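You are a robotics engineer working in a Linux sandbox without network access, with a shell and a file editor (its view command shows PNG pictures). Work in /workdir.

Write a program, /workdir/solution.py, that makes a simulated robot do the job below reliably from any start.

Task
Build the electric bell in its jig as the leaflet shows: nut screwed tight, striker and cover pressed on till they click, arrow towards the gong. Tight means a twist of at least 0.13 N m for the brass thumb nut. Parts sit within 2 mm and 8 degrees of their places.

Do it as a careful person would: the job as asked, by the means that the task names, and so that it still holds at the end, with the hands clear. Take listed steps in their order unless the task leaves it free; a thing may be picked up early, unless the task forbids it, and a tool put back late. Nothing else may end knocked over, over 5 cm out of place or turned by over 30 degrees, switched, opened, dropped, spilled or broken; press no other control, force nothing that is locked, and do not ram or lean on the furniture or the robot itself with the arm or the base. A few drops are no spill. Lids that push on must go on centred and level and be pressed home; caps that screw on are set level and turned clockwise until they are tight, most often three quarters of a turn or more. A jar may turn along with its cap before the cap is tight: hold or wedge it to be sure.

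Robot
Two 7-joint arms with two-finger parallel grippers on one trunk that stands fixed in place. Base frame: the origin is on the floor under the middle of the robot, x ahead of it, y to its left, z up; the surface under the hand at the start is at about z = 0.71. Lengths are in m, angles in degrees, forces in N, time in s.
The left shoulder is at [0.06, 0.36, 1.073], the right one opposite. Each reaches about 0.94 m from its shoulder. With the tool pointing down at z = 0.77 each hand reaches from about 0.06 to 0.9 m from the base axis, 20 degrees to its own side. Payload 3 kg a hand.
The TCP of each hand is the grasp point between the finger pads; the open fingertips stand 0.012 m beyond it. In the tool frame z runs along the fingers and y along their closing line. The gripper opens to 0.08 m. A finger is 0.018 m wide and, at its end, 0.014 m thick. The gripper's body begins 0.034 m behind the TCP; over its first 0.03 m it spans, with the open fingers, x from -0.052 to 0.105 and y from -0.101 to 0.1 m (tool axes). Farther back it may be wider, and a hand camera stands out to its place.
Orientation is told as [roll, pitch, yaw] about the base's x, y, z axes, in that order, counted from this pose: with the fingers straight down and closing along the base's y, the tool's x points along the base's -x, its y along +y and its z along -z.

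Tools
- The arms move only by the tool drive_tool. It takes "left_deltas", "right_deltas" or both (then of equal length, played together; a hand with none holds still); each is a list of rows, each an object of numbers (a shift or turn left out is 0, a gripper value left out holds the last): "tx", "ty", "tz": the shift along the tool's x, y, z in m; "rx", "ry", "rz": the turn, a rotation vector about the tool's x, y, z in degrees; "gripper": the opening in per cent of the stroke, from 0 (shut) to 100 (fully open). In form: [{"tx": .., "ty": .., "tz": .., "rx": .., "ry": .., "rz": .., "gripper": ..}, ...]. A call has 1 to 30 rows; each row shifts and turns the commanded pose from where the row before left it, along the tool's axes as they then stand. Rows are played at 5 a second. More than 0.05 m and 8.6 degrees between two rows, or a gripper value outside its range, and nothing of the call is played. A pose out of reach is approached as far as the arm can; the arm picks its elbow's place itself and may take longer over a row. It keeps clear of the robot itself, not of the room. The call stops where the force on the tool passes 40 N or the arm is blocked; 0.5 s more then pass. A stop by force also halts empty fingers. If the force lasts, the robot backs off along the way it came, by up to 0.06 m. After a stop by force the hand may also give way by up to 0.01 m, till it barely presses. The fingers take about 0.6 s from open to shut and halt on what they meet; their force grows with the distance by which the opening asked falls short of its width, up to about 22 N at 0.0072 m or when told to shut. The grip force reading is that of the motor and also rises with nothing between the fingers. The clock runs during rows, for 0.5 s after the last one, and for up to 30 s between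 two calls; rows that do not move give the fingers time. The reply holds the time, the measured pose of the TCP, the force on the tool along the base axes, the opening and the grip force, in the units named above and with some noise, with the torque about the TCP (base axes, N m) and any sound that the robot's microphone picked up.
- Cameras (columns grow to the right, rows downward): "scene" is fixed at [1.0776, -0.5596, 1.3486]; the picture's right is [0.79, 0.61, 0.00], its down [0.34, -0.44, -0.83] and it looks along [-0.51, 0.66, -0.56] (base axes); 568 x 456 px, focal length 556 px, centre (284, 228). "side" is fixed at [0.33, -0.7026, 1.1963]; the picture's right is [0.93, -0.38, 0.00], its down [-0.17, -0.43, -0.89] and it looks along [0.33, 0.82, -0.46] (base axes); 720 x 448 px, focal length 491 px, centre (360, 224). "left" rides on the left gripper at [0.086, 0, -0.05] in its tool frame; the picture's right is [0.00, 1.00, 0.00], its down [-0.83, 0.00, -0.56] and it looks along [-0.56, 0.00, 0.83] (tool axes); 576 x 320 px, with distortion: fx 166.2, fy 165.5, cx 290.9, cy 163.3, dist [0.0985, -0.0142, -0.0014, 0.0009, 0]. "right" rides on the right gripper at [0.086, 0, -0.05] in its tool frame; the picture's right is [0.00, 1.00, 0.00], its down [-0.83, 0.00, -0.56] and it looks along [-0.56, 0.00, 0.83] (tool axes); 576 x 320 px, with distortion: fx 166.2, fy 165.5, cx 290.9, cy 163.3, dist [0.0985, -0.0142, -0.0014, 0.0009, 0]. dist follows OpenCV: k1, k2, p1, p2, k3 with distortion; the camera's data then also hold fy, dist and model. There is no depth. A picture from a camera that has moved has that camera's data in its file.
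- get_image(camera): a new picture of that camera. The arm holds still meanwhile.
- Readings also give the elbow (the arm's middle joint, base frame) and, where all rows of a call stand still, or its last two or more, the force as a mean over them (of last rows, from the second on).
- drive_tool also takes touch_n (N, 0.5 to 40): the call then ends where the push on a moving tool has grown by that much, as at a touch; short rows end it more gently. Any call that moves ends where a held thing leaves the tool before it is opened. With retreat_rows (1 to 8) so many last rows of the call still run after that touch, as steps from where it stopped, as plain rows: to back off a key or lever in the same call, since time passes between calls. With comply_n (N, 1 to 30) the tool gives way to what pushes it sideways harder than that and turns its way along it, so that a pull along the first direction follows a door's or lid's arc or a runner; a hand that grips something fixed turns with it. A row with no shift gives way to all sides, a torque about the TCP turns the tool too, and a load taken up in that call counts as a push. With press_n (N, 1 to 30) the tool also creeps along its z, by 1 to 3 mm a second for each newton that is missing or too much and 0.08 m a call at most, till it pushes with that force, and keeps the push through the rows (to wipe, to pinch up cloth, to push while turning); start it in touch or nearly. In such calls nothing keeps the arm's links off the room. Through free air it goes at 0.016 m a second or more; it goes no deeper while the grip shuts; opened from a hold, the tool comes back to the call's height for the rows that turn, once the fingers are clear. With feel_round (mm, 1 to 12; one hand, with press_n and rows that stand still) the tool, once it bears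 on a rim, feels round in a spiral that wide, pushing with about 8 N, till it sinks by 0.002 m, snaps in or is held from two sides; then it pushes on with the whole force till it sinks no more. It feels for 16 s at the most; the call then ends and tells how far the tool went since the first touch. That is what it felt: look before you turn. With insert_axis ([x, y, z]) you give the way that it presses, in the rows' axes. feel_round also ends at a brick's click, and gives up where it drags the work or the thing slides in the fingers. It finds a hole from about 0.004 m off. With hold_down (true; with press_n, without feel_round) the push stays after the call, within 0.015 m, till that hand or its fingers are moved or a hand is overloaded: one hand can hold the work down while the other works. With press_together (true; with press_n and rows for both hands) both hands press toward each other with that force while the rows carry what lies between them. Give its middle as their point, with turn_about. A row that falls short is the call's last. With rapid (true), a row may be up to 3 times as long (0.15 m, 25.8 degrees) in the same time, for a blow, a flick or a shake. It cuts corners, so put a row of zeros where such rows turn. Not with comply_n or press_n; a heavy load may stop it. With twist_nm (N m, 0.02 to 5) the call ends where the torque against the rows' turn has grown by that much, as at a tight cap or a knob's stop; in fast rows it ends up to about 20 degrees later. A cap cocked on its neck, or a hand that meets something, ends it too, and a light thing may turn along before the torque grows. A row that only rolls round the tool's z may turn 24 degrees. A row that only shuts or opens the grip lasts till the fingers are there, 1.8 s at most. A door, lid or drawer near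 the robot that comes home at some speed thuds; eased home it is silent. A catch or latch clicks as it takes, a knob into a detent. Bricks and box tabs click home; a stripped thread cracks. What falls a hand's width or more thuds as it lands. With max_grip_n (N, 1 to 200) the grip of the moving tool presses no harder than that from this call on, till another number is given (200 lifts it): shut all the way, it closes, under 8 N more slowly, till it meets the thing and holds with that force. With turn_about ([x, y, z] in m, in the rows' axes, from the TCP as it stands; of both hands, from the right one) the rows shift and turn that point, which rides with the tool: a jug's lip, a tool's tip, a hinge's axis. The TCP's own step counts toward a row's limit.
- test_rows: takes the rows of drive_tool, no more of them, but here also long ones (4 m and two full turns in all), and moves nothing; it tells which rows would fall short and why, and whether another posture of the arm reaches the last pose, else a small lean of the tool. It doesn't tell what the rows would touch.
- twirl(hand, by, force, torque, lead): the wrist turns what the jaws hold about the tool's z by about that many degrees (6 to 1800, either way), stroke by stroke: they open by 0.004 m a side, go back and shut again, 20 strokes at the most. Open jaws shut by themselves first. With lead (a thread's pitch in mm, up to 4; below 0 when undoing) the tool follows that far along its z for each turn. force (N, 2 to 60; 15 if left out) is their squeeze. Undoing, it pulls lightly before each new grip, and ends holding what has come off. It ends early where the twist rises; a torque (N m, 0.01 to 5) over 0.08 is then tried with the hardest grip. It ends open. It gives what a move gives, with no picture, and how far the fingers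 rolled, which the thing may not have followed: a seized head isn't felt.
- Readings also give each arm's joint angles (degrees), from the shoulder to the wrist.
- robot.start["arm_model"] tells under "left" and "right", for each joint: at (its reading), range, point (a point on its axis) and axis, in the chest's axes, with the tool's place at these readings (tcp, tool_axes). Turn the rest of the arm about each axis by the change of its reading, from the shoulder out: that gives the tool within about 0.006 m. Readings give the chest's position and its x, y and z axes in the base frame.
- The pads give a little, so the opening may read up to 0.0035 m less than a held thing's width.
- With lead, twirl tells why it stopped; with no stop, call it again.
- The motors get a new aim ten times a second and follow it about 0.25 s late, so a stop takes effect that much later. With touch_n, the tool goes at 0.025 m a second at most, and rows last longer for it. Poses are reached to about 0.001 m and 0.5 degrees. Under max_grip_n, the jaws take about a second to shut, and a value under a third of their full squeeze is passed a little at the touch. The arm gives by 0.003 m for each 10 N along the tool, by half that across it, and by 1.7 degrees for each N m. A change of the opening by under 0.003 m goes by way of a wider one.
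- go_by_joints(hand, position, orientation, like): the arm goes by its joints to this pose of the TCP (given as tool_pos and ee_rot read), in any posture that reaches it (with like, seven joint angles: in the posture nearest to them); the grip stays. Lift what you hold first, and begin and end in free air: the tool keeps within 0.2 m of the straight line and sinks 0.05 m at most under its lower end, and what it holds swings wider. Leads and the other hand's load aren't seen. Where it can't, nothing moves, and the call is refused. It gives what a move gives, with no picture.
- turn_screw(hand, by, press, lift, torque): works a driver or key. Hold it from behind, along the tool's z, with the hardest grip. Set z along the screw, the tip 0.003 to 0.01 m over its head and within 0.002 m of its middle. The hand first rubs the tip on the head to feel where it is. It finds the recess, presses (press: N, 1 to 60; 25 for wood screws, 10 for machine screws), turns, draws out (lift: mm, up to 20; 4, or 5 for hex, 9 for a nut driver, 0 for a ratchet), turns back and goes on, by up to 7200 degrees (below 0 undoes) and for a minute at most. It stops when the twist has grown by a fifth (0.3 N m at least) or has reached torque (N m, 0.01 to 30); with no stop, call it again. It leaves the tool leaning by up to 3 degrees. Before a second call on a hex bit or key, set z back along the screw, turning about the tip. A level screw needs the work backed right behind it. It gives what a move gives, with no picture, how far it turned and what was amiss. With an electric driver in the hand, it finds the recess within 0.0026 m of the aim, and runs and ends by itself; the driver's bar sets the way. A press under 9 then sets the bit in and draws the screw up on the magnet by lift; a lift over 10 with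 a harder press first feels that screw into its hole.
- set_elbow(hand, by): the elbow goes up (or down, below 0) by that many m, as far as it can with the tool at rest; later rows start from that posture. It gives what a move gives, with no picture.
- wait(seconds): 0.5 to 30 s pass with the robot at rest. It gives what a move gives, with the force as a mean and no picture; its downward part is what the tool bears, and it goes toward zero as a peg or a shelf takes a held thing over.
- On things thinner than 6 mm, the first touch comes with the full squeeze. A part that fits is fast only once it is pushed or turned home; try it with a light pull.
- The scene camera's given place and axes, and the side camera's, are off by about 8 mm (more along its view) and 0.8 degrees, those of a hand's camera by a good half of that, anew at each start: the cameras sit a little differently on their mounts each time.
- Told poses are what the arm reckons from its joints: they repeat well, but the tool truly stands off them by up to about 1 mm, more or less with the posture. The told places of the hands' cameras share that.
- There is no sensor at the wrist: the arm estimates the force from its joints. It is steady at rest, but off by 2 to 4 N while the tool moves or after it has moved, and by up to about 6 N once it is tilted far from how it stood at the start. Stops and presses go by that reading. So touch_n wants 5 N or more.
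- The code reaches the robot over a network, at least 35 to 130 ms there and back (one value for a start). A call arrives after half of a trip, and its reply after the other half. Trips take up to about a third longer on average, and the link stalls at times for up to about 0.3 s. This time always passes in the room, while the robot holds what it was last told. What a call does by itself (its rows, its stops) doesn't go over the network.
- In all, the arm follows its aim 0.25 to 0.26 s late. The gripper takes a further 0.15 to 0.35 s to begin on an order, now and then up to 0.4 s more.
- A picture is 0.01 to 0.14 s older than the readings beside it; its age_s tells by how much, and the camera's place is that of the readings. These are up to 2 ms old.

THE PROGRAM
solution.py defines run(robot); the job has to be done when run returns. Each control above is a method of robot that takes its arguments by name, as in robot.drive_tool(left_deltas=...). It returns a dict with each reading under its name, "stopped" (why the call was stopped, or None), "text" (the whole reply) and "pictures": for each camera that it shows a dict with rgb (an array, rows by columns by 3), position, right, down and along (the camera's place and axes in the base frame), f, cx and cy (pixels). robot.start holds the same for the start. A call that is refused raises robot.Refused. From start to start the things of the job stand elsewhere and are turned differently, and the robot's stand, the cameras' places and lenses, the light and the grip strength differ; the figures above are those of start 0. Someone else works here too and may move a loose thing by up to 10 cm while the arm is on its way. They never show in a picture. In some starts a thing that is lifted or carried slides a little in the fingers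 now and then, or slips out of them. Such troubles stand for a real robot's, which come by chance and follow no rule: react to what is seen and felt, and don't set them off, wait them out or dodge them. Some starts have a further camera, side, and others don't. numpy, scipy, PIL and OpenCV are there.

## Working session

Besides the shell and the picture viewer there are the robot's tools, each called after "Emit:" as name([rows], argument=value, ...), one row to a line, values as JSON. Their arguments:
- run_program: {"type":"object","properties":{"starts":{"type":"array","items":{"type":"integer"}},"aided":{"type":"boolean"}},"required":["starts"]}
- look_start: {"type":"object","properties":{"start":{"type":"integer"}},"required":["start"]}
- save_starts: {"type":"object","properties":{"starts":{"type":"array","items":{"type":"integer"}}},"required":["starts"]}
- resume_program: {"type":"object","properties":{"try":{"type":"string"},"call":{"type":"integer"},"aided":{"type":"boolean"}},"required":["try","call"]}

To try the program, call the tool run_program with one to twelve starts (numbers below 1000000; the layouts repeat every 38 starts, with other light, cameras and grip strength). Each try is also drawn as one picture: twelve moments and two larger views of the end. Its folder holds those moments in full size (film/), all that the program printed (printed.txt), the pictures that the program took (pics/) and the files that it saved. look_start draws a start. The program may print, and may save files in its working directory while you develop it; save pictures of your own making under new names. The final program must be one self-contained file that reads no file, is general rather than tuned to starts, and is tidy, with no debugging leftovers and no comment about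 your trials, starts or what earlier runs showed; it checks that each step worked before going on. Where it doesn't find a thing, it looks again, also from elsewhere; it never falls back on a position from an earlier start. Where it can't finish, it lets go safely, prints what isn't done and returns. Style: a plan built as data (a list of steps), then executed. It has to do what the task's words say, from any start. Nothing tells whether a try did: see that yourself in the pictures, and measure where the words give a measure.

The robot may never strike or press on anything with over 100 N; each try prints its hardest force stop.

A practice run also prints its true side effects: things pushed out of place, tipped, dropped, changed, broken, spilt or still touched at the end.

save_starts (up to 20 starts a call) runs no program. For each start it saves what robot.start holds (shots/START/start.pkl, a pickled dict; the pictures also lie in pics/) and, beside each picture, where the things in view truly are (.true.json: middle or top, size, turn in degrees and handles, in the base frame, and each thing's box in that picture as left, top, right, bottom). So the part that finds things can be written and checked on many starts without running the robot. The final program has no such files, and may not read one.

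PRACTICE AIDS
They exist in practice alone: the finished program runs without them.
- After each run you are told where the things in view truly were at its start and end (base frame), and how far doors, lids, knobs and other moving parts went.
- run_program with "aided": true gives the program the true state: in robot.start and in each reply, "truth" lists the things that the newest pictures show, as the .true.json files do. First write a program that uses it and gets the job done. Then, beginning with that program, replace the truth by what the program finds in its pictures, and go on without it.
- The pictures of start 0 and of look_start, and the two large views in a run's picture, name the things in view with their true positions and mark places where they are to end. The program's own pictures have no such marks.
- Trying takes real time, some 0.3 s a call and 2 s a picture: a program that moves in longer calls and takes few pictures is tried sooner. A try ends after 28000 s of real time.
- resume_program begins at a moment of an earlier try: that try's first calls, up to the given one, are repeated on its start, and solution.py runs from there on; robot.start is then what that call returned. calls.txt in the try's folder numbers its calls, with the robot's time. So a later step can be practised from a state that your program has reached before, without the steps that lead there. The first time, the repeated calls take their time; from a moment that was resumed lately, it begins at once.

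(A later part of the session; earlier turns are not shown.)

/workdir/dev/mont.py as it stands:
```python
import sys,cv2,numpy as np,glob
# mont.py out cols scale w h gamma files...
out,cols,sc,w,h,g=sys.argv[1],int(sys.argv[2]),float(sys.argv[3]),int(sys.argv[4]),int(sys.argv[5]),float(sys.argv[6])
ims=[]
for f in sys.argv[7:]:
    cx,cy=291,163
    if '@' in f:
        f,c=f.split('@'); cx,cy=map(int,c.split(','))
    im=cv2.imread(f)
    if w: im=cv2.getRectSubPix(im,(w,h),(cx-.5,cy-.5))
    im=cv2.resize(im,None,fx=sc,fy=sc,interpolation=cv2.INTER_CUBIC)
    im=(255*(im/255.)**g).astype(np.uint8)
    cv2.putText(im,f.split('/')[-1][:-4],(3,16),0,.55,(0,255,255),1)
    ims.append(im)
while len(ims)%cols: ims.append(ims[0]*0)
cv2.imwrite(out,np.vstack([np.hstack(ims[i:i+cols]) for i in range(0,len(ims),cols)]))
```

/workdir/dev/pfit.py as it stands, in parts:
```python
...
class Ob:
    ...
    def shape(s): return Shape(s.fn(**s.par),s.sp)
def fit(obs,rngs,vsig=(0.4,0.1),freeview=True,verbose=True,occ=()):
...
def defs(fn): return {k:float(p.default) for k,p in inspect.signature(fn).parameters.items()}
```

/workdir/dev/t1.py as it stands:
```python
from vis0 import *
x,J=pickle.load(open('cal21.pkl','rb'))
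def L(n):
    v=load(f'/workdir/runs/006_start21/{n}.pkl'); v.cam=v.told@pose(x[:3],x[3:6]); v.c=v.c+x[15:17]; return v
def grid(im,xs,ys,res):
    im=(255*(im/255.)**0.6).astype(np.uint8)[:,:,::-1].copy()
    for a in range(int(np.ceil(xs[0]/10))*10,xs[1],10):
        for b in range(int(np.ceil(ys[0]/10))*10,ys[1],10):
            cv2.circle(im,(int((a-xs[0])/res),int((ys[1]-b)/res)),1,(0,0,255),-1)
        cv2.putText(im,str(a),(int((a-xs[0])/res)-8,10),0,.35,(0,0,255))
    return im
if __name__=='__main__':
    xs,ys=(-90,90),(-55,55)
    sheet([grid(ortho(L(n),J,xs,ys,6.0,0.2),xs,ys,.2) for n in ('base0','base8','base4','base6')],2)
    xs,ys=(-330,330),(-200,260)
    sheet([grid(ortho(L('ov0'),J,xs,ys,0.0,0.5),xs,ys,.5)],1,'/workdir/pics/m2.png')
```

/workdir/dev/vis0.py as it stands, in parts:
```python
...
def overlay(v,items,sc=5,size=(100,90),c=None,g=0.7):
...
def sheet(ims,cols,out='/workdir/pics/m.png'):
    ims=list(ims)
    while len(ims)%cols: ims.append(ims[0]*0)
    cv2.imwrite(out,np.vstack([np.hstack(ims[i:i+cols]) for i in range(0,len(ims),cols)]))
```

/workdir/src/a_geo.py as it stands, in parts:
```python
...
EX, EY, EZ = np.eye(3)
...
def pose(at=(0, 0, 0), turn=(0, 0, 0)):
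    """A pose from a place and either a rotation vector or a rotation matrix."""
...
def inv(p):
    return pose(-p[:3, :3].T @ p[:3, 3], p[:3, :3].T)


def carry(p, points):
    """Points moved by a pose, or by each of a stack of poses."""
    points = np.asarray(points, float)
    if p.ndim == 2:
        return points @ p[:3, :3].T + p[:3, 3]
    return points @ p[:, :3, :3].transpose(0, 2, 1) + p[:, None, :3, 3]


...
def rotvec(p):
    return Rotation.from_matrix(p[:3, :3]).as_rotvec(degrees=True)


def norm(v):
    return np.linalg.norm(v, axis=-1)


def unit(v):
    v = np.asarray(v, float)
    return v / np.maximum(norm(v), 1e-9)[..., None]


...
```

View /workdir/pics/m.png

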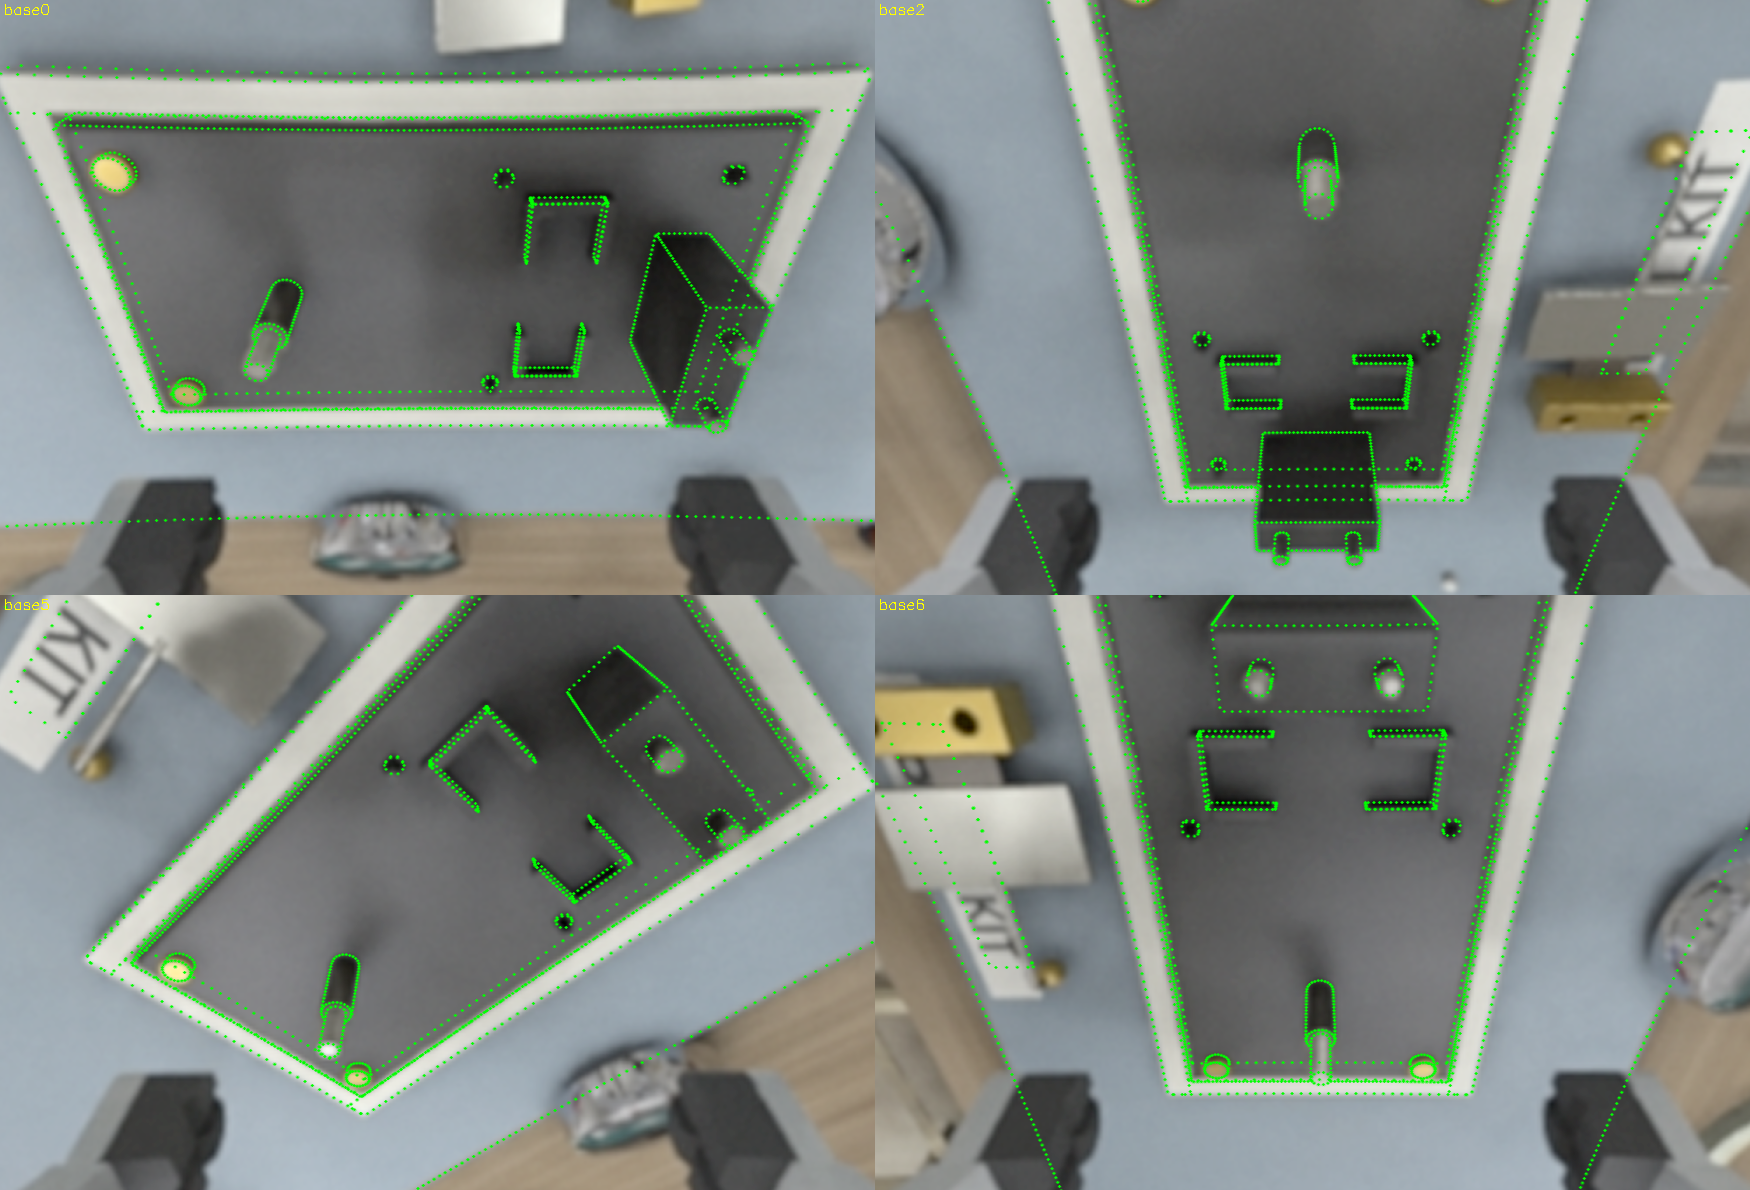

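```bash
cd /workdir/dev; cat > t3.py <<'E'
from pfit import *
from t1 import L,J
off=np.array([1.9,-2.1,-1.5])
ims=[]
fr=dict(defs(frame),**{'a': 83.86, 'b': 48.88, 'ia': 76.97, 'ib': 41.63, 'h': 6.69, 'lx0': -34.85, 'lx1': 34.49, 'ly0': -92.9, 'ly1': -81.28})
for fn,nm,n,T,sc in ((yoke,'yoke',4,pose(np.array([450,155,725])+off,(0,0,179)),4),(coil,'coil',3,pose(np.array([582,138,725])+off,(0,0,-87)),4),(spacer,'spacer',2,pose(np.array([590,-209,725])+off),4),(nut,'nut',2,pose(np.array([621,62,725])+off),4),
   (striker,'striker',5,pose(np.array([459,-23,725])+off,(0,0,-88))@pose((-34,0,1),(0,-8,0)),2.5),(cover,'cover',5,pose(np.array([486,-319,710])+off,(0,0,87)),2.5)):
    vs=[L(nm+str(i)) for i in range(n)]
    sig=(5,5,.5,.1,.1,5) if nm!='striker' else (5,5,3,1,1,5)
    o=Ob(fn,defs(fn),T,vs,fix=defs(fn),sig=sig); fit([o],(5,4,3,3),freeview=False,verbose=False)
    o=Ob(fn,defs(fn),o.T,vs,sig=sig,prior=1.5); fit([o],(4,4,3,3,2,2,1.5,1.5,1.5,1,1),vsig=(.2,.05))
    ims+=[overlay(v,[(o.shape(),o.T)],sc,(400/sc,360/sc)) for v in (vs[:4] if n<5 else vs[::2])]
sheet(ims,5)
E
time python3 t3.py
```

```text
res [0.23]
yoke [451.76 152.97 724.54] [ -0.29   0.07 179.14] {'a': 5.77, 'b': 22.87, 'h': 7.52, 'y': 14.97, 'px': 3.49, 'py': 3.54, 'h1': 26.88, 'h2': 28.16, 'c': 0.57}
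res [0.22]
coil [583.88 136.18 724.57] [ -0.1    0.01 -86.53] {'a': 11.81, 'b': 11.81, 'r': 6.88, 't': 0.1, 'H': 18.54, 'wa': 12.55, 'wb': 11.82, 'wr': 8.19, 'la': 11.81, 'lb': 5.48, 'ha': 3.78, 'hb': 3.66}
res [0.12]
spacer [ 591.75 -211.11  724.23] [0.04 0.02 0.17] {'r': 8.99, 'h': 17.68, 'ri': 4.28}
res [0.18]
nut [623.03  59.89 724.43] [ 0.01 -0.01  5.1 ] {'r': 9.91, 'h': 12.03, 'c': 2.13, 'ch': 3.23}
res [0.26]
striker [459.66   9.01 725.51] [ -4.89  -5.19 -87.29] {'a': 5.93, 'b': 15.89, 'h': 11.23, 'hy': 9.05, 'hr': 2.33, 'lw': 7.15, 'lz': 2.16, 'x0': 15.36, 'x1': 39.31, 'pw': 21.0, 'z0': 2.85, 'z1': 3.17, 'wx': 69.4, 'wz': 3.59, 'bx': 71.44, 'bz': -7.06, 'br': 2.93}
res [0.18]
cover [ 487.52 -321.1   708.95] [ 0.28  0.24 86.96] {'a': 28.82, 'b': 34.38, 'h': 47.01, 'l0': -20.93, 'l1': 4.98, 'lw': 6.74, 't0': 11.84, 't1': 24.4, 'tw': 8.35, 'sw': 3.63, 'sh': 36.41}
real	0m5.866s
user	0m5.942s
sys	0m0.119s
```

View /workdir/pics/m.png

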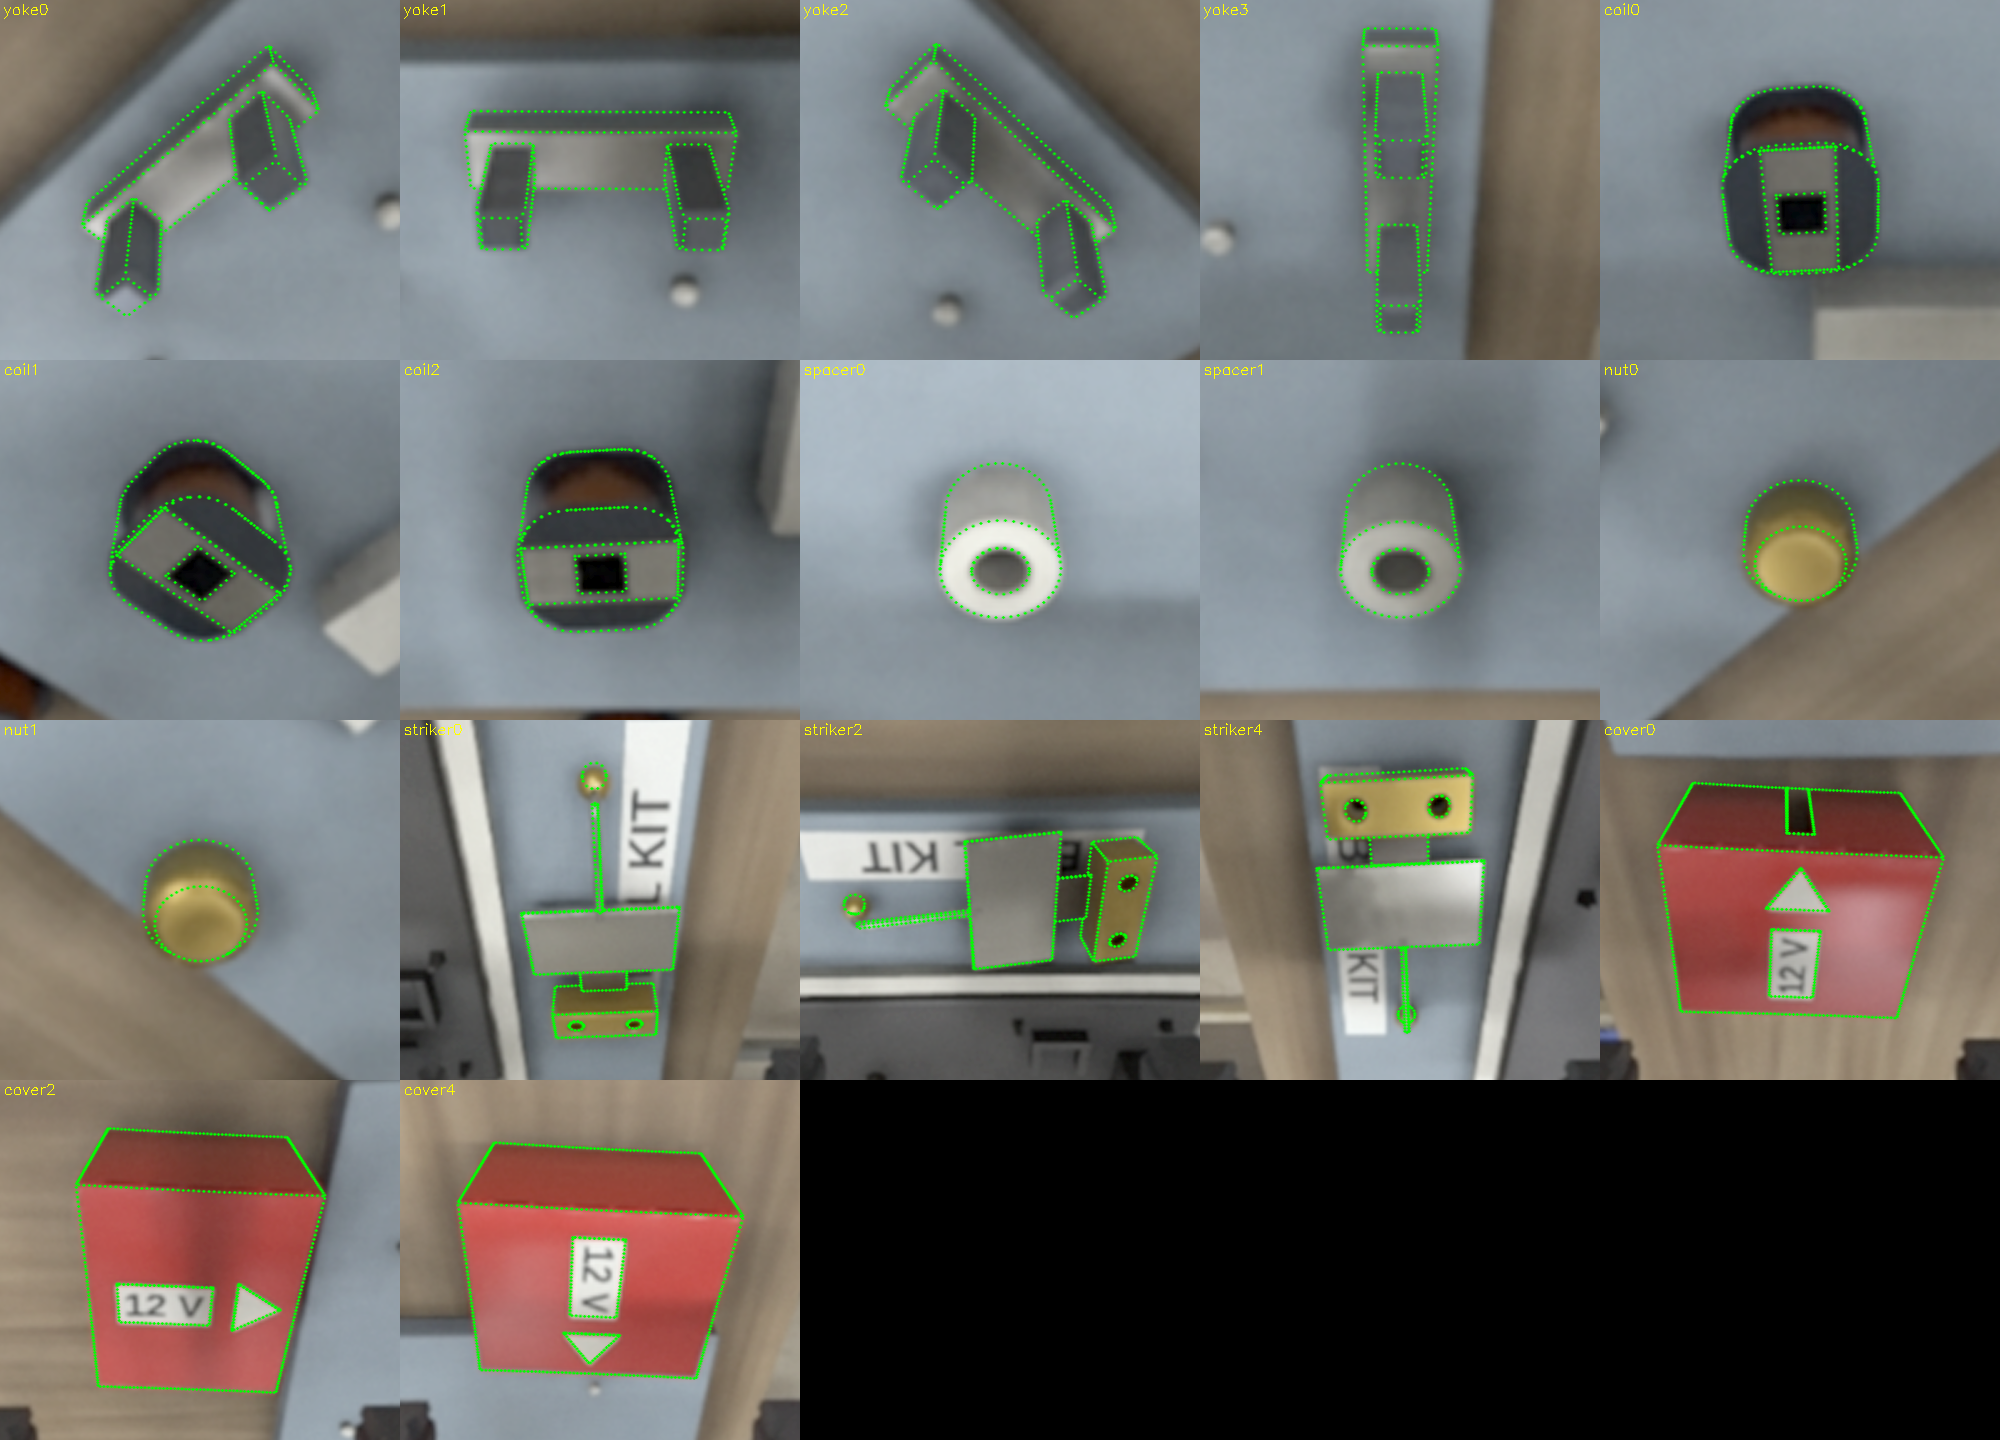

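```bash
cd /workdir; cat > src/c_kin.py <<'E'
# ---------------------------------------------------------------- arm kinematics

DOWN = pose(turn=(0, 180, 0))


def tool_pose(reading, side):
    turn = Rotation.from_euler('xyz', reading[side + '_ee_rot'], degrees=True).as_matrix()
    return pose(1000 * np.array(reading[side + '_tool_pos']), turn) @ DOWN


class Chain:
    """One arm's joints, for whole stacks of postures at once."""

    def __init__(self, start, side):
        model = start['arm_model'][side]
        chest = pose(1000 * np.array(start['chest position']), np.array(start['chest axes']).T)
        self.zero = np.array(model['at'])
        self.low, self.high = np.array(model['range']).T
        self.points = carry(chest, 1000 * np.array(model['point']))
        self.axes = unit(np.array(model['axis']) @ chest[:3, :3].T)
        self.tool = tool_pose(start, side)

    def forward(self, joints):
        """Tool poses, joint places and joint axes."""
        count = len(joints)
        turn, shift = np.tile(np.eye(3), (count, 1, 1)), np.zeros((count, 3))
        points, axes = [], []
        for point, axis, change in zip(self.points, self.axes, (joints - self.zero).T):
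            points.append(turn @ point + shift)
            axes.append(turn @ axis)
            turn = turn @ Rotation.from_rotvec(change[:, None] * axis, degrees=True).as_matrix()
            shift = points[-1] - turn @ point
        frames = np.tile(np.eye(4), (count, 1, 1))
        frames[:, :3, :3], frames[:, :3, 3] = turn, shift
        return frames @ self.tool, np.stack(points, 1), np.stack(axes, 1)

    def solve(self, goals, seeds=None, rounds=24):
        """Elbow-up postures for tool poses, and their room to the joint limits (below 0: out of reach)."""
        if seeds is None:
            ahead = goals[:, :3, 3] - 150 * goals[:, :3, 2] - self.points[0]
            joints = np.tile([0., 25, 0, 110, 0, 45, 0], (len(goals), 1))
            joints[:, 0] = np.degrees(np.arctan2(ahead[:, 1], ahead[:, 0])) * self.axes[0, 2]
            tools, _, axes = self.forward(joints)
            twist = Rotation.from_matrix(goals[:, :3, :3] @ tools[:, :3, :3].transpose(0, 2, 1)).as_quat()
            roll = 2 * np.degrees(np.arctan2((twist[:, :3] * axes[:, 6]).sum(1), twist[:, 3]))
            middle = (self.low[6] + self.high[6]) / 2
            joints[:, 6] = (roll - middle + 180) % 360 - 180 + middle
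        else:
            joints = np.array(seeds, float)
        for turn in range(rounds):
            tools, points, axes = self.forward(joints)
            twist = Rotation.from_matrix(goals[:, :3, :3] @ tools[:, :3, :3].transpose(0, 2, 1)).as_rotvec()
            miss = np.c_[(goals - tools)[:, :3, 3] / 300, twist]
            rates = np.concatenate([np.cross(axes, tools[:, None, :3, 3] - points) / 300, axes], 2)
            wish = np.zeros_like(joints)
            if turn < rounds - 5:
                wish[:, 2] = -0.3 * joints[:, 2]
                wish += np.maximum(self.low + 25 - joints, 0) - np.maximum(joints - self.high + 25, 0)
            wish = np.radians(wish)[:, :, None]
            square = rates.transpose(0, 2, 1) @ rates + 1e-3 * np.eye(6)
            step = wish + rates @ np.linalg.solve(square, miss[:, :, None] - rates.transpose(0, 2, 1) @ wish)
            step = np.degrees(step[:, :, 0])
            joints = joints + step / np.maximum(1, np.abs(step).max(1, keepdims=True) / 20)
            joints = np.clip(joints, self.low, self.high)
        room = np.minimum(joints - self.low, self.high - joints)
        room[:, 3] = np.minimum(joints[:, 3] - 30, room[:, 3])
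        return joints, np.where(norm(miss) < 0.005, room.min(1), -1)
E
cat > dev/x2.py <<'E'
import pickle
def run(robot):
    np.set_printoptions(precision=2,suppress=True,linewidth=160)
    ch={s:Chain(robot.start,s) for s in('left','right')}
    NOM=pose((86,0,-50),Rotation.from_matrix(np.array([[0,1,0],[-0.8274,0,-0.5616],[-0.5616,0,0.8274]]).T).as_matrix())
    def go(s,T):
        q,room=ch[s].solve(T[None])
        try:
            r=robot.go_by_joints(hand=s,position=list(T[:3,3]/1000),orientation=list(Rotation.from_matrix((T@inv(DOWN))[:3,:3]).as_euler('xyz',degrees=True)),like=list(q[0]))
        except robot.Refused as e:
            print('refused',e,q,room); return
        M=tool_pose(r,s); print(s,r['time'],'err',M[:3,3]-T[:3,3],rotvec(M@inv(T)),'room',room,'dq',np.array(r[s+'_joint angles'])-q[0],r['stopped']); return r
    def shot(cam,name):
        r=robot.get_image(camera=cam); cv2.imwrite(name+'.png',r['pictures'][cam]['rgb'][:,:,::-1]); r['reading']=last[0]; pickle.dump(r,open(name+'.pkl','wb'))
    last=[None]
    def aim(eye,tg,down):
        z=unit(np.array(tg,float)-eye); y=unit(down-z*(down@z)); return pose(eye,np.c_[np.cross(y,z),y,z])@inv(NOM)
    r=go('right',pose((450,-100,1100))@DOWN); print(r['text'])
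    last[0]=go('left',aim(np.array([450,170,1100.]),(450,-100,1130),EZ))
    k=0
    for yaw in (0,45,90,135,-45,-90):
        last[0]=go('right',pose((450,-100,1100),(0,0,yaw))@DOWN); shot('left','g%d'%k); k+=1
    last[0]=go('right',pose((450,-130,1100),(0,0,0))@DOWN)
    last[0]=go('left',aim(np.array([450,10,1075.]),(450,-130,1085),EZ))
    for yaw in (0,-45,-90):
        last[0]=go('right',pose((450,-130,1100),(0,0,yaw))@DOWN); shot('left','g%d'%k); k+=1
    go('left',pose((350,400,1100))@DOWN)
    T=pose((535,-27,850))@DOWN
    r=go('right',T)
    for rows in ([{}]*3,[dict(tz=.03)],[{}]*2,[{}]*2,[dict(tx=.001)],[dict(tx=.0005)],[dict(tx=.0005)],[dict(tx=-.0005)],[dict(ty=.0005)],[dict(ty=-.0005)],[dict(ty=-.0005)],[dict(tz=.0005)],[dict(rz=.5)],[dict(tx=.03)],[{}]*2,[dict(tx=-.03)],[{}]*2,[dict(gripper=0)],[dict(gripper=30)],[dict(gripper=100)]):
        r=robot.drive_tool(right_deltas=rows)
        for w in rows: T=T@pose([1000*w.get(k,0) for k in('tx','ty','tz')],[w.get(k,0) for k in('rx','ry','rz')])
        M=tool_pose(r,'right'); print(rows[0],len(rows),r['time'],M[:3,3]-T[:3,3],rotvec(M@inv(T)),r['right_wrist_force'],r['right_gripper_width'],r['right_grip_force'])
    print(r['text']); print(r.keys())
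E
cat src/a_geo.py src/c_kin.py dev/x2.py > solution.py
```

```text
(no output)
```

Emit:
run_program(starts=[0])

```text
start 0: the program ran to its end; ended at 50 s after 44 calls; force stops 0; side effects: none; picture: runs/007_start0/film.png
truly, at the start (base frame, m): iron yoke middle [0.606, 0.086, 0.739], turned -81.0 degrees; bell coil middle [0.438, 0.101, 0.734], turned -102.0 degrees; bell coil middle [0.409, 0.191, 0.723], turned 89.0 degrees; white gong spacer middle [0.529, -0.236, 0.734], turned 45.0 degrees; chrome gong middle [0.436, 0.001, 0.733], turned -83.0 degrees; brass thumb nut middle [0.527, -0.31, 0.717], turned 106.0 degrees; bell striker middle [0.61, 0.176, 0.731], turned -115.0 degrees; red bell cover middle [0.672, -0.232, 0.741], turned 14.0 degrees; wound coil middle [0.898, -0.126, 0.937], turned -90.0 degrees; bell leaflet middle [0.521, 0.454, 0.843], turned -92.0 degrees; wound coil middle [0.898, -0.226, 0.937], turned -90.0 degrees; wound coil middle [0.898, -0.026, 0.937], turned -90.0 degrees; tape strip middle [0.81, -0.129, 0.8], turned -87.0 degrees; tape strip middle [0.809, -0.113, 0.8], turned -87.0 degrees; tape strip middle [0.81, -0.1, 0.8], turned -86.0 degrees; tape strip middle [0.807, -0.085, 0.8], turned -86.0 degrees
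truly, at the end (base frame, m): iron yoke middle [0.606, 0.086, 0.739], turned -81.0 degrees; bell coil middle [0.438, 0.101, 0.734], turned -102.0 degrees; bell coil middle [0.409, 0.191, 0.723], turned 89.0 degrees; white gong spacer middle [0.529, -0.236, 0.734], turned 45.0 degrees; chrome gong middle [0.436, 0.001, 0.733], turned -83.0 degrees; brass thumb nut middle [0.527, -0.31, 0.717], turned 106.0 degrees; bell striker middle [0.61, 0.176, 0.731], turned -115.0 degrees; red bell cover middle [0.672, -0.232, 0.741], turned 14.0 degrees; black bell base middle [0.535, -0.027, 0.747], turned -90.0 degrees; bell board middle [0.535, -0.027, 0.724], turned -90.0 degrees; started masking tape roll middle [0.726, -0.166, 0.714], turned -90.0 degrees; tape strip middle [0.807, -0.012, 0.8], turned -87.0 degrees; tape strip middle [0.809, -0.027, 0.8], turned -86.0 degrees; tape strip middle [0.809, -0.041, 0.8], turned -86.0 degrees; tape strip middle [0.808, 0.003, 0.8], turned -87.0 degrees; tape strip middle [0.807, -0.07, 0.8], turned -86.0 degrees
truly, parts that move: emergency stop knob slides from 0 (shut) to 7 (open) mm: 0 at the start, 0 to 0 on the way, 0 at the end; yellow reset button slides from 0 (shut) to 4 (open) mm: -0 at the start, -0 to -0 on the way, -0 at the end; red stop button slides from 0 (shut) to 4 (open) mm: -0 at the start, -0 to -0 on the way, -0 at the end; turret clamp lever turns from 0 (shut) to 55 (open) degrees: -0 at the start, -0 to -0 on the way, -0 at the end; green start button slides from 0 (shut) to 4 (open) mm: -0 at the start, -0 to -0 on the way, -0 at the end
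1  0.  -0.1] [2.0, 0.9, 0.4] 0.0801 0.2
{'tx': 0.0005} 1 37.7 [ 0.7 -0.4 -0.3] [-0.1  0.  -0.1] [1.2, 1.5, -0.3] 0.0801 0.1
{'tx': -0.0005} 1 38.5 [ 0.2 -0.4 -0.3] [-0.1  0.  -0.1] [1.8, 1.8, -0.7] 0.0801 0.2
{'ty': 0.0005} 1 39.2 [-0.5 -0.1 -0.4] [-0.1  0.  -0.1] [1.3, 0.2, -0.7] 0.0801 0.1
{'ty': -0.0005} 1 40.0 [ 0.  -0.4 -0.2] [-0.1  0.  -0.1] [0.5, 1.4, 0.6] 0.0801 0.2
{'ty': -0.0005} 1 40.8 [ 0.   0.1 -0.2] [-0.1  0.  -0.1] [0.0, 0.8, 0.8] 0.0801 0.0
{'tz': 0.0005} 1 41.5 [0.  0.1 0.3] [-0.1  0.  -0.1] [0.1, 0.4, 0.6] 0.0801 0.0
{'rz': 0.5} 1 42.3 [0.  0.1 0.3] [-0.1  0.  -0.1] [1.2, 0.4, 2.0] 0.0801 0.0
{'tx': 0.03} 1 43.0 [ 0.2   0.34 -0.3 ] [-0.1 -0.1 -0.1] [1.4, 0.6, -1.7] 0.0801 0.1
{} 2 44.0 [ 0.2   0.44 -0.1 ] [-0.1  0.  -0.1] [1.7, 1.1, 0.1] 0.0801 0.1
{'tx': -0.03} 1 44.8 [-0.3  0.   0.6] [-0.1  0.1  0. ] [0.3, -0.4, -1.3] 0.0801 0.1
{} 2 45.7 [-0.4 -0.3  0.4] [-0.1  0.  -0.1] [1.0, -1.2, -0.8] 0.0801 0.0
{'gripper': 0} 1 47.3 [-0.4 -0.2  0.4] [-0.1  0.  -0.1] [0.2, -0.9, -0.5] 0.0 17.0
{'gripper': 30} 1 48.5 [-0.4 -0.2  0.4] [-0.1  0.  -0.1] [0.5, -0.6, -1.2] 0.024 0.0
{'gripper': 100} 1 50.0 [-0.4 -0.2  0.4] [-0.1  0.  -0.1] [1.2, -0.2, -0.6] 0.0798 0.0
time: 50.0
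left_tool_pos: [0.35, 0.3998, 1.1002]
left_ee_rot: [-0.1, -0.1, 0.0]
left_wrist_force: [1.1, -1.6, 0.3]
left_mean force: [1.38, -1.75, 0.55]
left_ft_torque: [0.15, 0.22, -0.03]
left_gripper_width: 0.0801
left_grip_force: 0.0
left_joint angles: [-7.5, -49.6, -0.4, 156.6, -0.1, 72.8, -7.7]
left_elbow: [-0.126, 0.3359, 1.3411]
right_tool_pos: [0.5331, -0.0277, 0.8199]
right_ee_rot: [-0.1, 0.0, -0.6]
right_wrist_force: [1.2, -0.2, -0.6]
right_mean force: [0.85, -0.23, -0.95]
right_ft_torque: [0.05, 0.01, -0.08]
right_gripper_width: 0.0798
right_grip_force: 0.0
right_joint angles: [34.7, 28.0, 0.4, 120.9, -0.4, 31.2, 36.0]
right_elbow: [0.2419, -0.234, 1.313]
right joints allow a turn about the tool's z of: [120.0, -280.0]
chest position: [0.0, -0.0, 1.073]
chest axes: [[1.0, 0.0, 0.0], [0.0, 1.0, 0.0], [0.0, 0.0, 1.0]]
dict_keys(['stopped', 'text', 'time', 'left_tool_pos', 'left_ee_rot', 'left_wrist_force', 'left_mean force', 'left_ft_torque', 'left_gripper_width', 'left_grip_force', 'left_joint angles', 'left_elbow', 'right_tool_pos', 'right_ee_rot', 'right_wrist_force', 'right_mean force', 'right_ft_torque', 'right_gripper_width', 'right_grip_force', 'right_joint angles', 'right_elbow', "right joints allow a turn about the tool's z of", 'chest position', 'chest axes', 'pictures'])
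```

```bash
cd /workdir; R=$(ls -d runs/* | tail -1); cat $R/printed.txt | cut -c1-220;  python3 dev/mont.py pics/m.png 3 2 320 240 0.8 $R/g{0,1,2,3,4,5,6,7,8}.png
```

```text
right 1.6 err [-0.5 -0.5  0.1] [-0.2 -0.3 -0.1] room [43.44] dq [-0.69 -0.21  0.7   0.24 -0.2  -0.14  0.18] None
time: 1.6
left_tool_pos: [0.5836, 0.3841, 1.0592]
left_ee_rot: [0.0, 0.0, 0.0]
left_wrist_force: [0.3, -0.9, -0.7]
left_ft_torque: [0.14, 0.08, 0.0]
left_gripper_width: 0.0801
left_grip_force: 0.1
left_joint angles: [-2.6, -3.2, -0.1, 124.2, 0.0, 59.1, -2.6]
left_elbow: [0.1248, 0.363, 1.393]
right_tool_pos: [0.4495, -0.1005, 1.1001]
right_ee_rot: [-0.2, -0.3, -0.1]
right_wrist_force: [3.6, 0.3, -0.3]
right_ft_torque: [-0.18, 0.27, -0.08]
right_gripper_width: 0.0801
right_grip_force: 0.0
right_joint angles: [33.0, -15.0, 0.7, 130.8, -0.2, 64.1, 33.9]
right_elbow: [0.057, -0.36, 1.4001]
chest position: [-0.0001, -0.0, 1.073]
chest axes: [[1.0, -0.0001, 0.0001], [0.0001, 1.0, 0.0], [-0.0001, 0.0, 1.0]]
left 4.9 err [ 0.2  -0.24 -0.32] [ 0.07  0.19 -0.15] room [30.95] dq [ 1.85  0.2  -1.55 -0.05 -0.49 -0.48  0.21] None
right 5.7 err [ 0.2 -0.5  0.3] [-0.2 -0.2 -0.1] room [43.44] dq [-0.69 -0.01  0.7   0.04 -0.1  -0.04  0.08] None
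right 7.6 err [ 0.1 -0.3  0.3] [0.07 0.07 0.2 ] room [43.45] dq [ 0.22 -0.01 -0.3  -0.05  0.    0.05 -0.22] None
right 9.5 err [ 0.1 -0.3  0.2] [-0.1  0.1 -0.1] room [43.45] dq [ 1.22  0.08 -1.2  -0.15 -0.29  0.15  0.27] None
right 11.4 err [-0.1  0.1  0.1] [-0.21  0.07 -0.  ] room [43.46] dq [ 1.51  0.08 -1.4  -0.14 -0.49  0.16  0.37] None
right 16.4 err [-0.1 -0.1 -0.2] [-0.14 -0.14  0.2 ] room [40.27] dq [-0.49 -0.01  0.5   0.04 -0.1  -0.03 -0.13] None
right 18.2 err [ 0.  -0.1 -0.3] [ 0.2  0.1 -0.2] room [0.] dq [-1.59 -0.09  1.33  0.    0.72  0.02 -0.3 ] None
right 21.1 err [0.2 0.3 0.3] [-0.  -0.2 -0.1] room [40.69] dq [-2.13 -0.09  2.   -0.01  0.5  -0.11 -0.36] None
refused it found no way there; nothing moved [[  40.24   -6.94    1.18  130.67   81.44   41.1  -108.16]] [43.33]
right 22.0 err [0.2 0.2 0.3] [-0.  -0.2 -0.2] room [40.69] dq [-2.13 -0.09  2.   -0.01  0.5  -0.11 -0.26] None
right 23.9 err [-0.4 -0.3  0.3] [ 0.14  0.   -0.  ] room [40.69] dq [-0.93 -0.19  0.8   0.09  0.4   0.   -0.37] None
right 25.7 err [-0.1  0.1  0. ] [ 0.   0.  -0.2] room [3.94] dq [-0.21 -0.08  0.23  0.08  0.14 -0.06  0.04] None
left 28.9 err [-0.2  0.1  0.2] [-0.1 -0.2  0.1] room [17.46] dq [ 0.36 -0.14 -0.4   0.16 -0.11 -0.14  0.13] None
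right 31.6 err [-0.4  0.3 -0.4] [-0.1  0.1  0. ] room [53.11] dq [-0.33 -0.02  0.4   0.01 -0.4   0.1   0.24] None
{} 3 32.7 [-0.4  0.2 -0.1] [-0.1  0.  -0.1] [-0.4, 0.8, -0.8] 0.0801 0.1
{'tz': 0.03} 1 33.5 [-0.1 -0.6 -0.3] [-0.1  0.1 -0.1] [1.5, 1.0, 1.1] 0.0801 0.0
{} 2 34.5 [-0.1 -0.6 -0.1] [-0.1  0.  -0.1] [1.5, 1.8, 1.3] 0.0801 0.0
{} 2 35.4 [-0.1 -0.6 -0.2] [-0.1  0.  -0.1] [1.7, 1.2, 1.5] 0.0801 0.1
{'tx': 0.001} 1 36.2 [ 0.4  0.4 -0.4] [-0.1  0.  -0.1] [1.4, -0.1, 0.9] 0.0801 0.1
{'tx': 0.0005} 1 37.0 [ 0.2 -0.4 -0.1] [-0.1  0.  -0.1] [2.0, 0.9, 0.4] 0.0801 0.2
{'tx': 0.0005} 1 37.7 [ 0.7 -0.4 -0.3] [-0.1  0.  -0.1] [1.2, 1.5, -0.3] 0.0801 0.1
{'tx': -0.0005} 1 38.5 [ 0.2 -0.4 -0.3] [-0.1  0.  -0.1] [1.8, 1.8, -0.7] 0.0801 0.2
{'ty': 0.0005} 1 39.2 [-0.5 -0.1 -0.4] [-0.1  0.  -0.1] [1.3, 0.2, -0.7] 0.0801 0.1
{'ty': -0.0005} 1 40.0 [ 0.  -0.4 -0.2] [-0.1  0.  -0.1] [0.5, 1.4, 0.6] 0.0801 0.2
{'ty': -0.0005} 1 40.8 [ 0.   0.1 -0.2] [-0.1  0.  -0.1] [0.0, 0.8, 0.8] 0.0801 0.0
{'tz': 0.0005} 1 41.5 [0.  0.1 0.3] [-0.1  0.  -0.1] [0.1, 0.4, 0.6] 0.0801 0.0
{'rz': 0.5} 1 42.3 [0.  0.1 0.3] [-0.1  0.  -0.1] [1.2, 0.4, 2.0] 0.0801 0.0
{'tx': 0.03} 1 43.0 [ 0.2   0.34 -0.3 ] [-0.1 -0.1 -0.1] [1.4, 0.6, -1.7] 0.0801 0.1
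{} 2 44.0 [ 0.2   0.44 -0.1 ] [-0.1  0.  -0.1] [1.7, 1.1, 0.1] 0.0801 0.1
{'tx': -0.03} 1 44.8 [-0.3  0.   0.6] [-0.1  0.1  0. ] [0.3, -0.4, -1.3] 0.0801 0.1
{} 2 45.7 [-0.4 -0.3  0.4] [-0.1  0.  -0.1] [1.0, -1.2, -0.8] 0.0801 0.0
{'gripper': 0} 1 47.3 [-0.4 -0.2  0.4] [-0.1  0.  -0.1] [0.2, -0.9, -0.5] 0.0 17.0
{'gripper': 30} 1 48.5 [-0.4 -0.2  0.4] [-0.1  0.  -0.1] [0.5, -0.6, -1.2] 0.024 0.0
{'gripper': 100} 1 50.0 [-0.4 -0.2  0.4] [-0.1  0.  -0.1] [1.2, -0.2, -0.6] 0.0798 0.0
time: 50.0
left_tool_pos: [0.35, 0.3998, 1.1002]
left_ee_rot: [-0.1, -0.1, 0.0]
left_wrist_force: [1.1, -1.6, 0.3]
left_mean force: [1.38, -1.75, 0.55]
left_ft_torque: [0.15, 0.22, -0.03]
left_gripper_width: 0.0801
left_grip_force: 0.0
left_joint angles: [-7.5, -49.6, -0.4, 156.6, -0.1, 72.8, -7.7]
left_elbow: [-0.126, 0.3359, 1.3411]
right_tool_pos: [0.5331, -0.0277, 0.8199]
right_ee_rot: [-0.1, 0.0, -0.6]
right_wrist_force: [1.2, -0.2, -0.6]
right_mean force: [0.85, -0.23, -0.95]
right_ft_torque: [0.05, 0.01, -0.08]
right_gripper_width: 0.0798
right_grip_force: 0.0
right_joint angles: [34.7, 28.0, 0.4, 120.9, -0.4, 31.2, 36.0]
right_elbow: [0.2419, -0.234, 1.313]
right joints allow a turn about the tool's z of: [120.0, -280.0]
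chest position: [0.0, -0.0, 1.073]
chest axes: [[1.0, 0.0, 0.0], [0.0, 1.0, 0.0], [0.0, 0.0, 1.0]]
dict_keys(['stopped', 'text', 'time', 'left_tool_pos', 'left_ee_rot', 'left_wrist_force', 'left_mean force', 'left_ft_torque', 'left_gripper_width', 'left_grip_force', 'left_joint angles', 'left_elbow', 'right_tool_pos',
```

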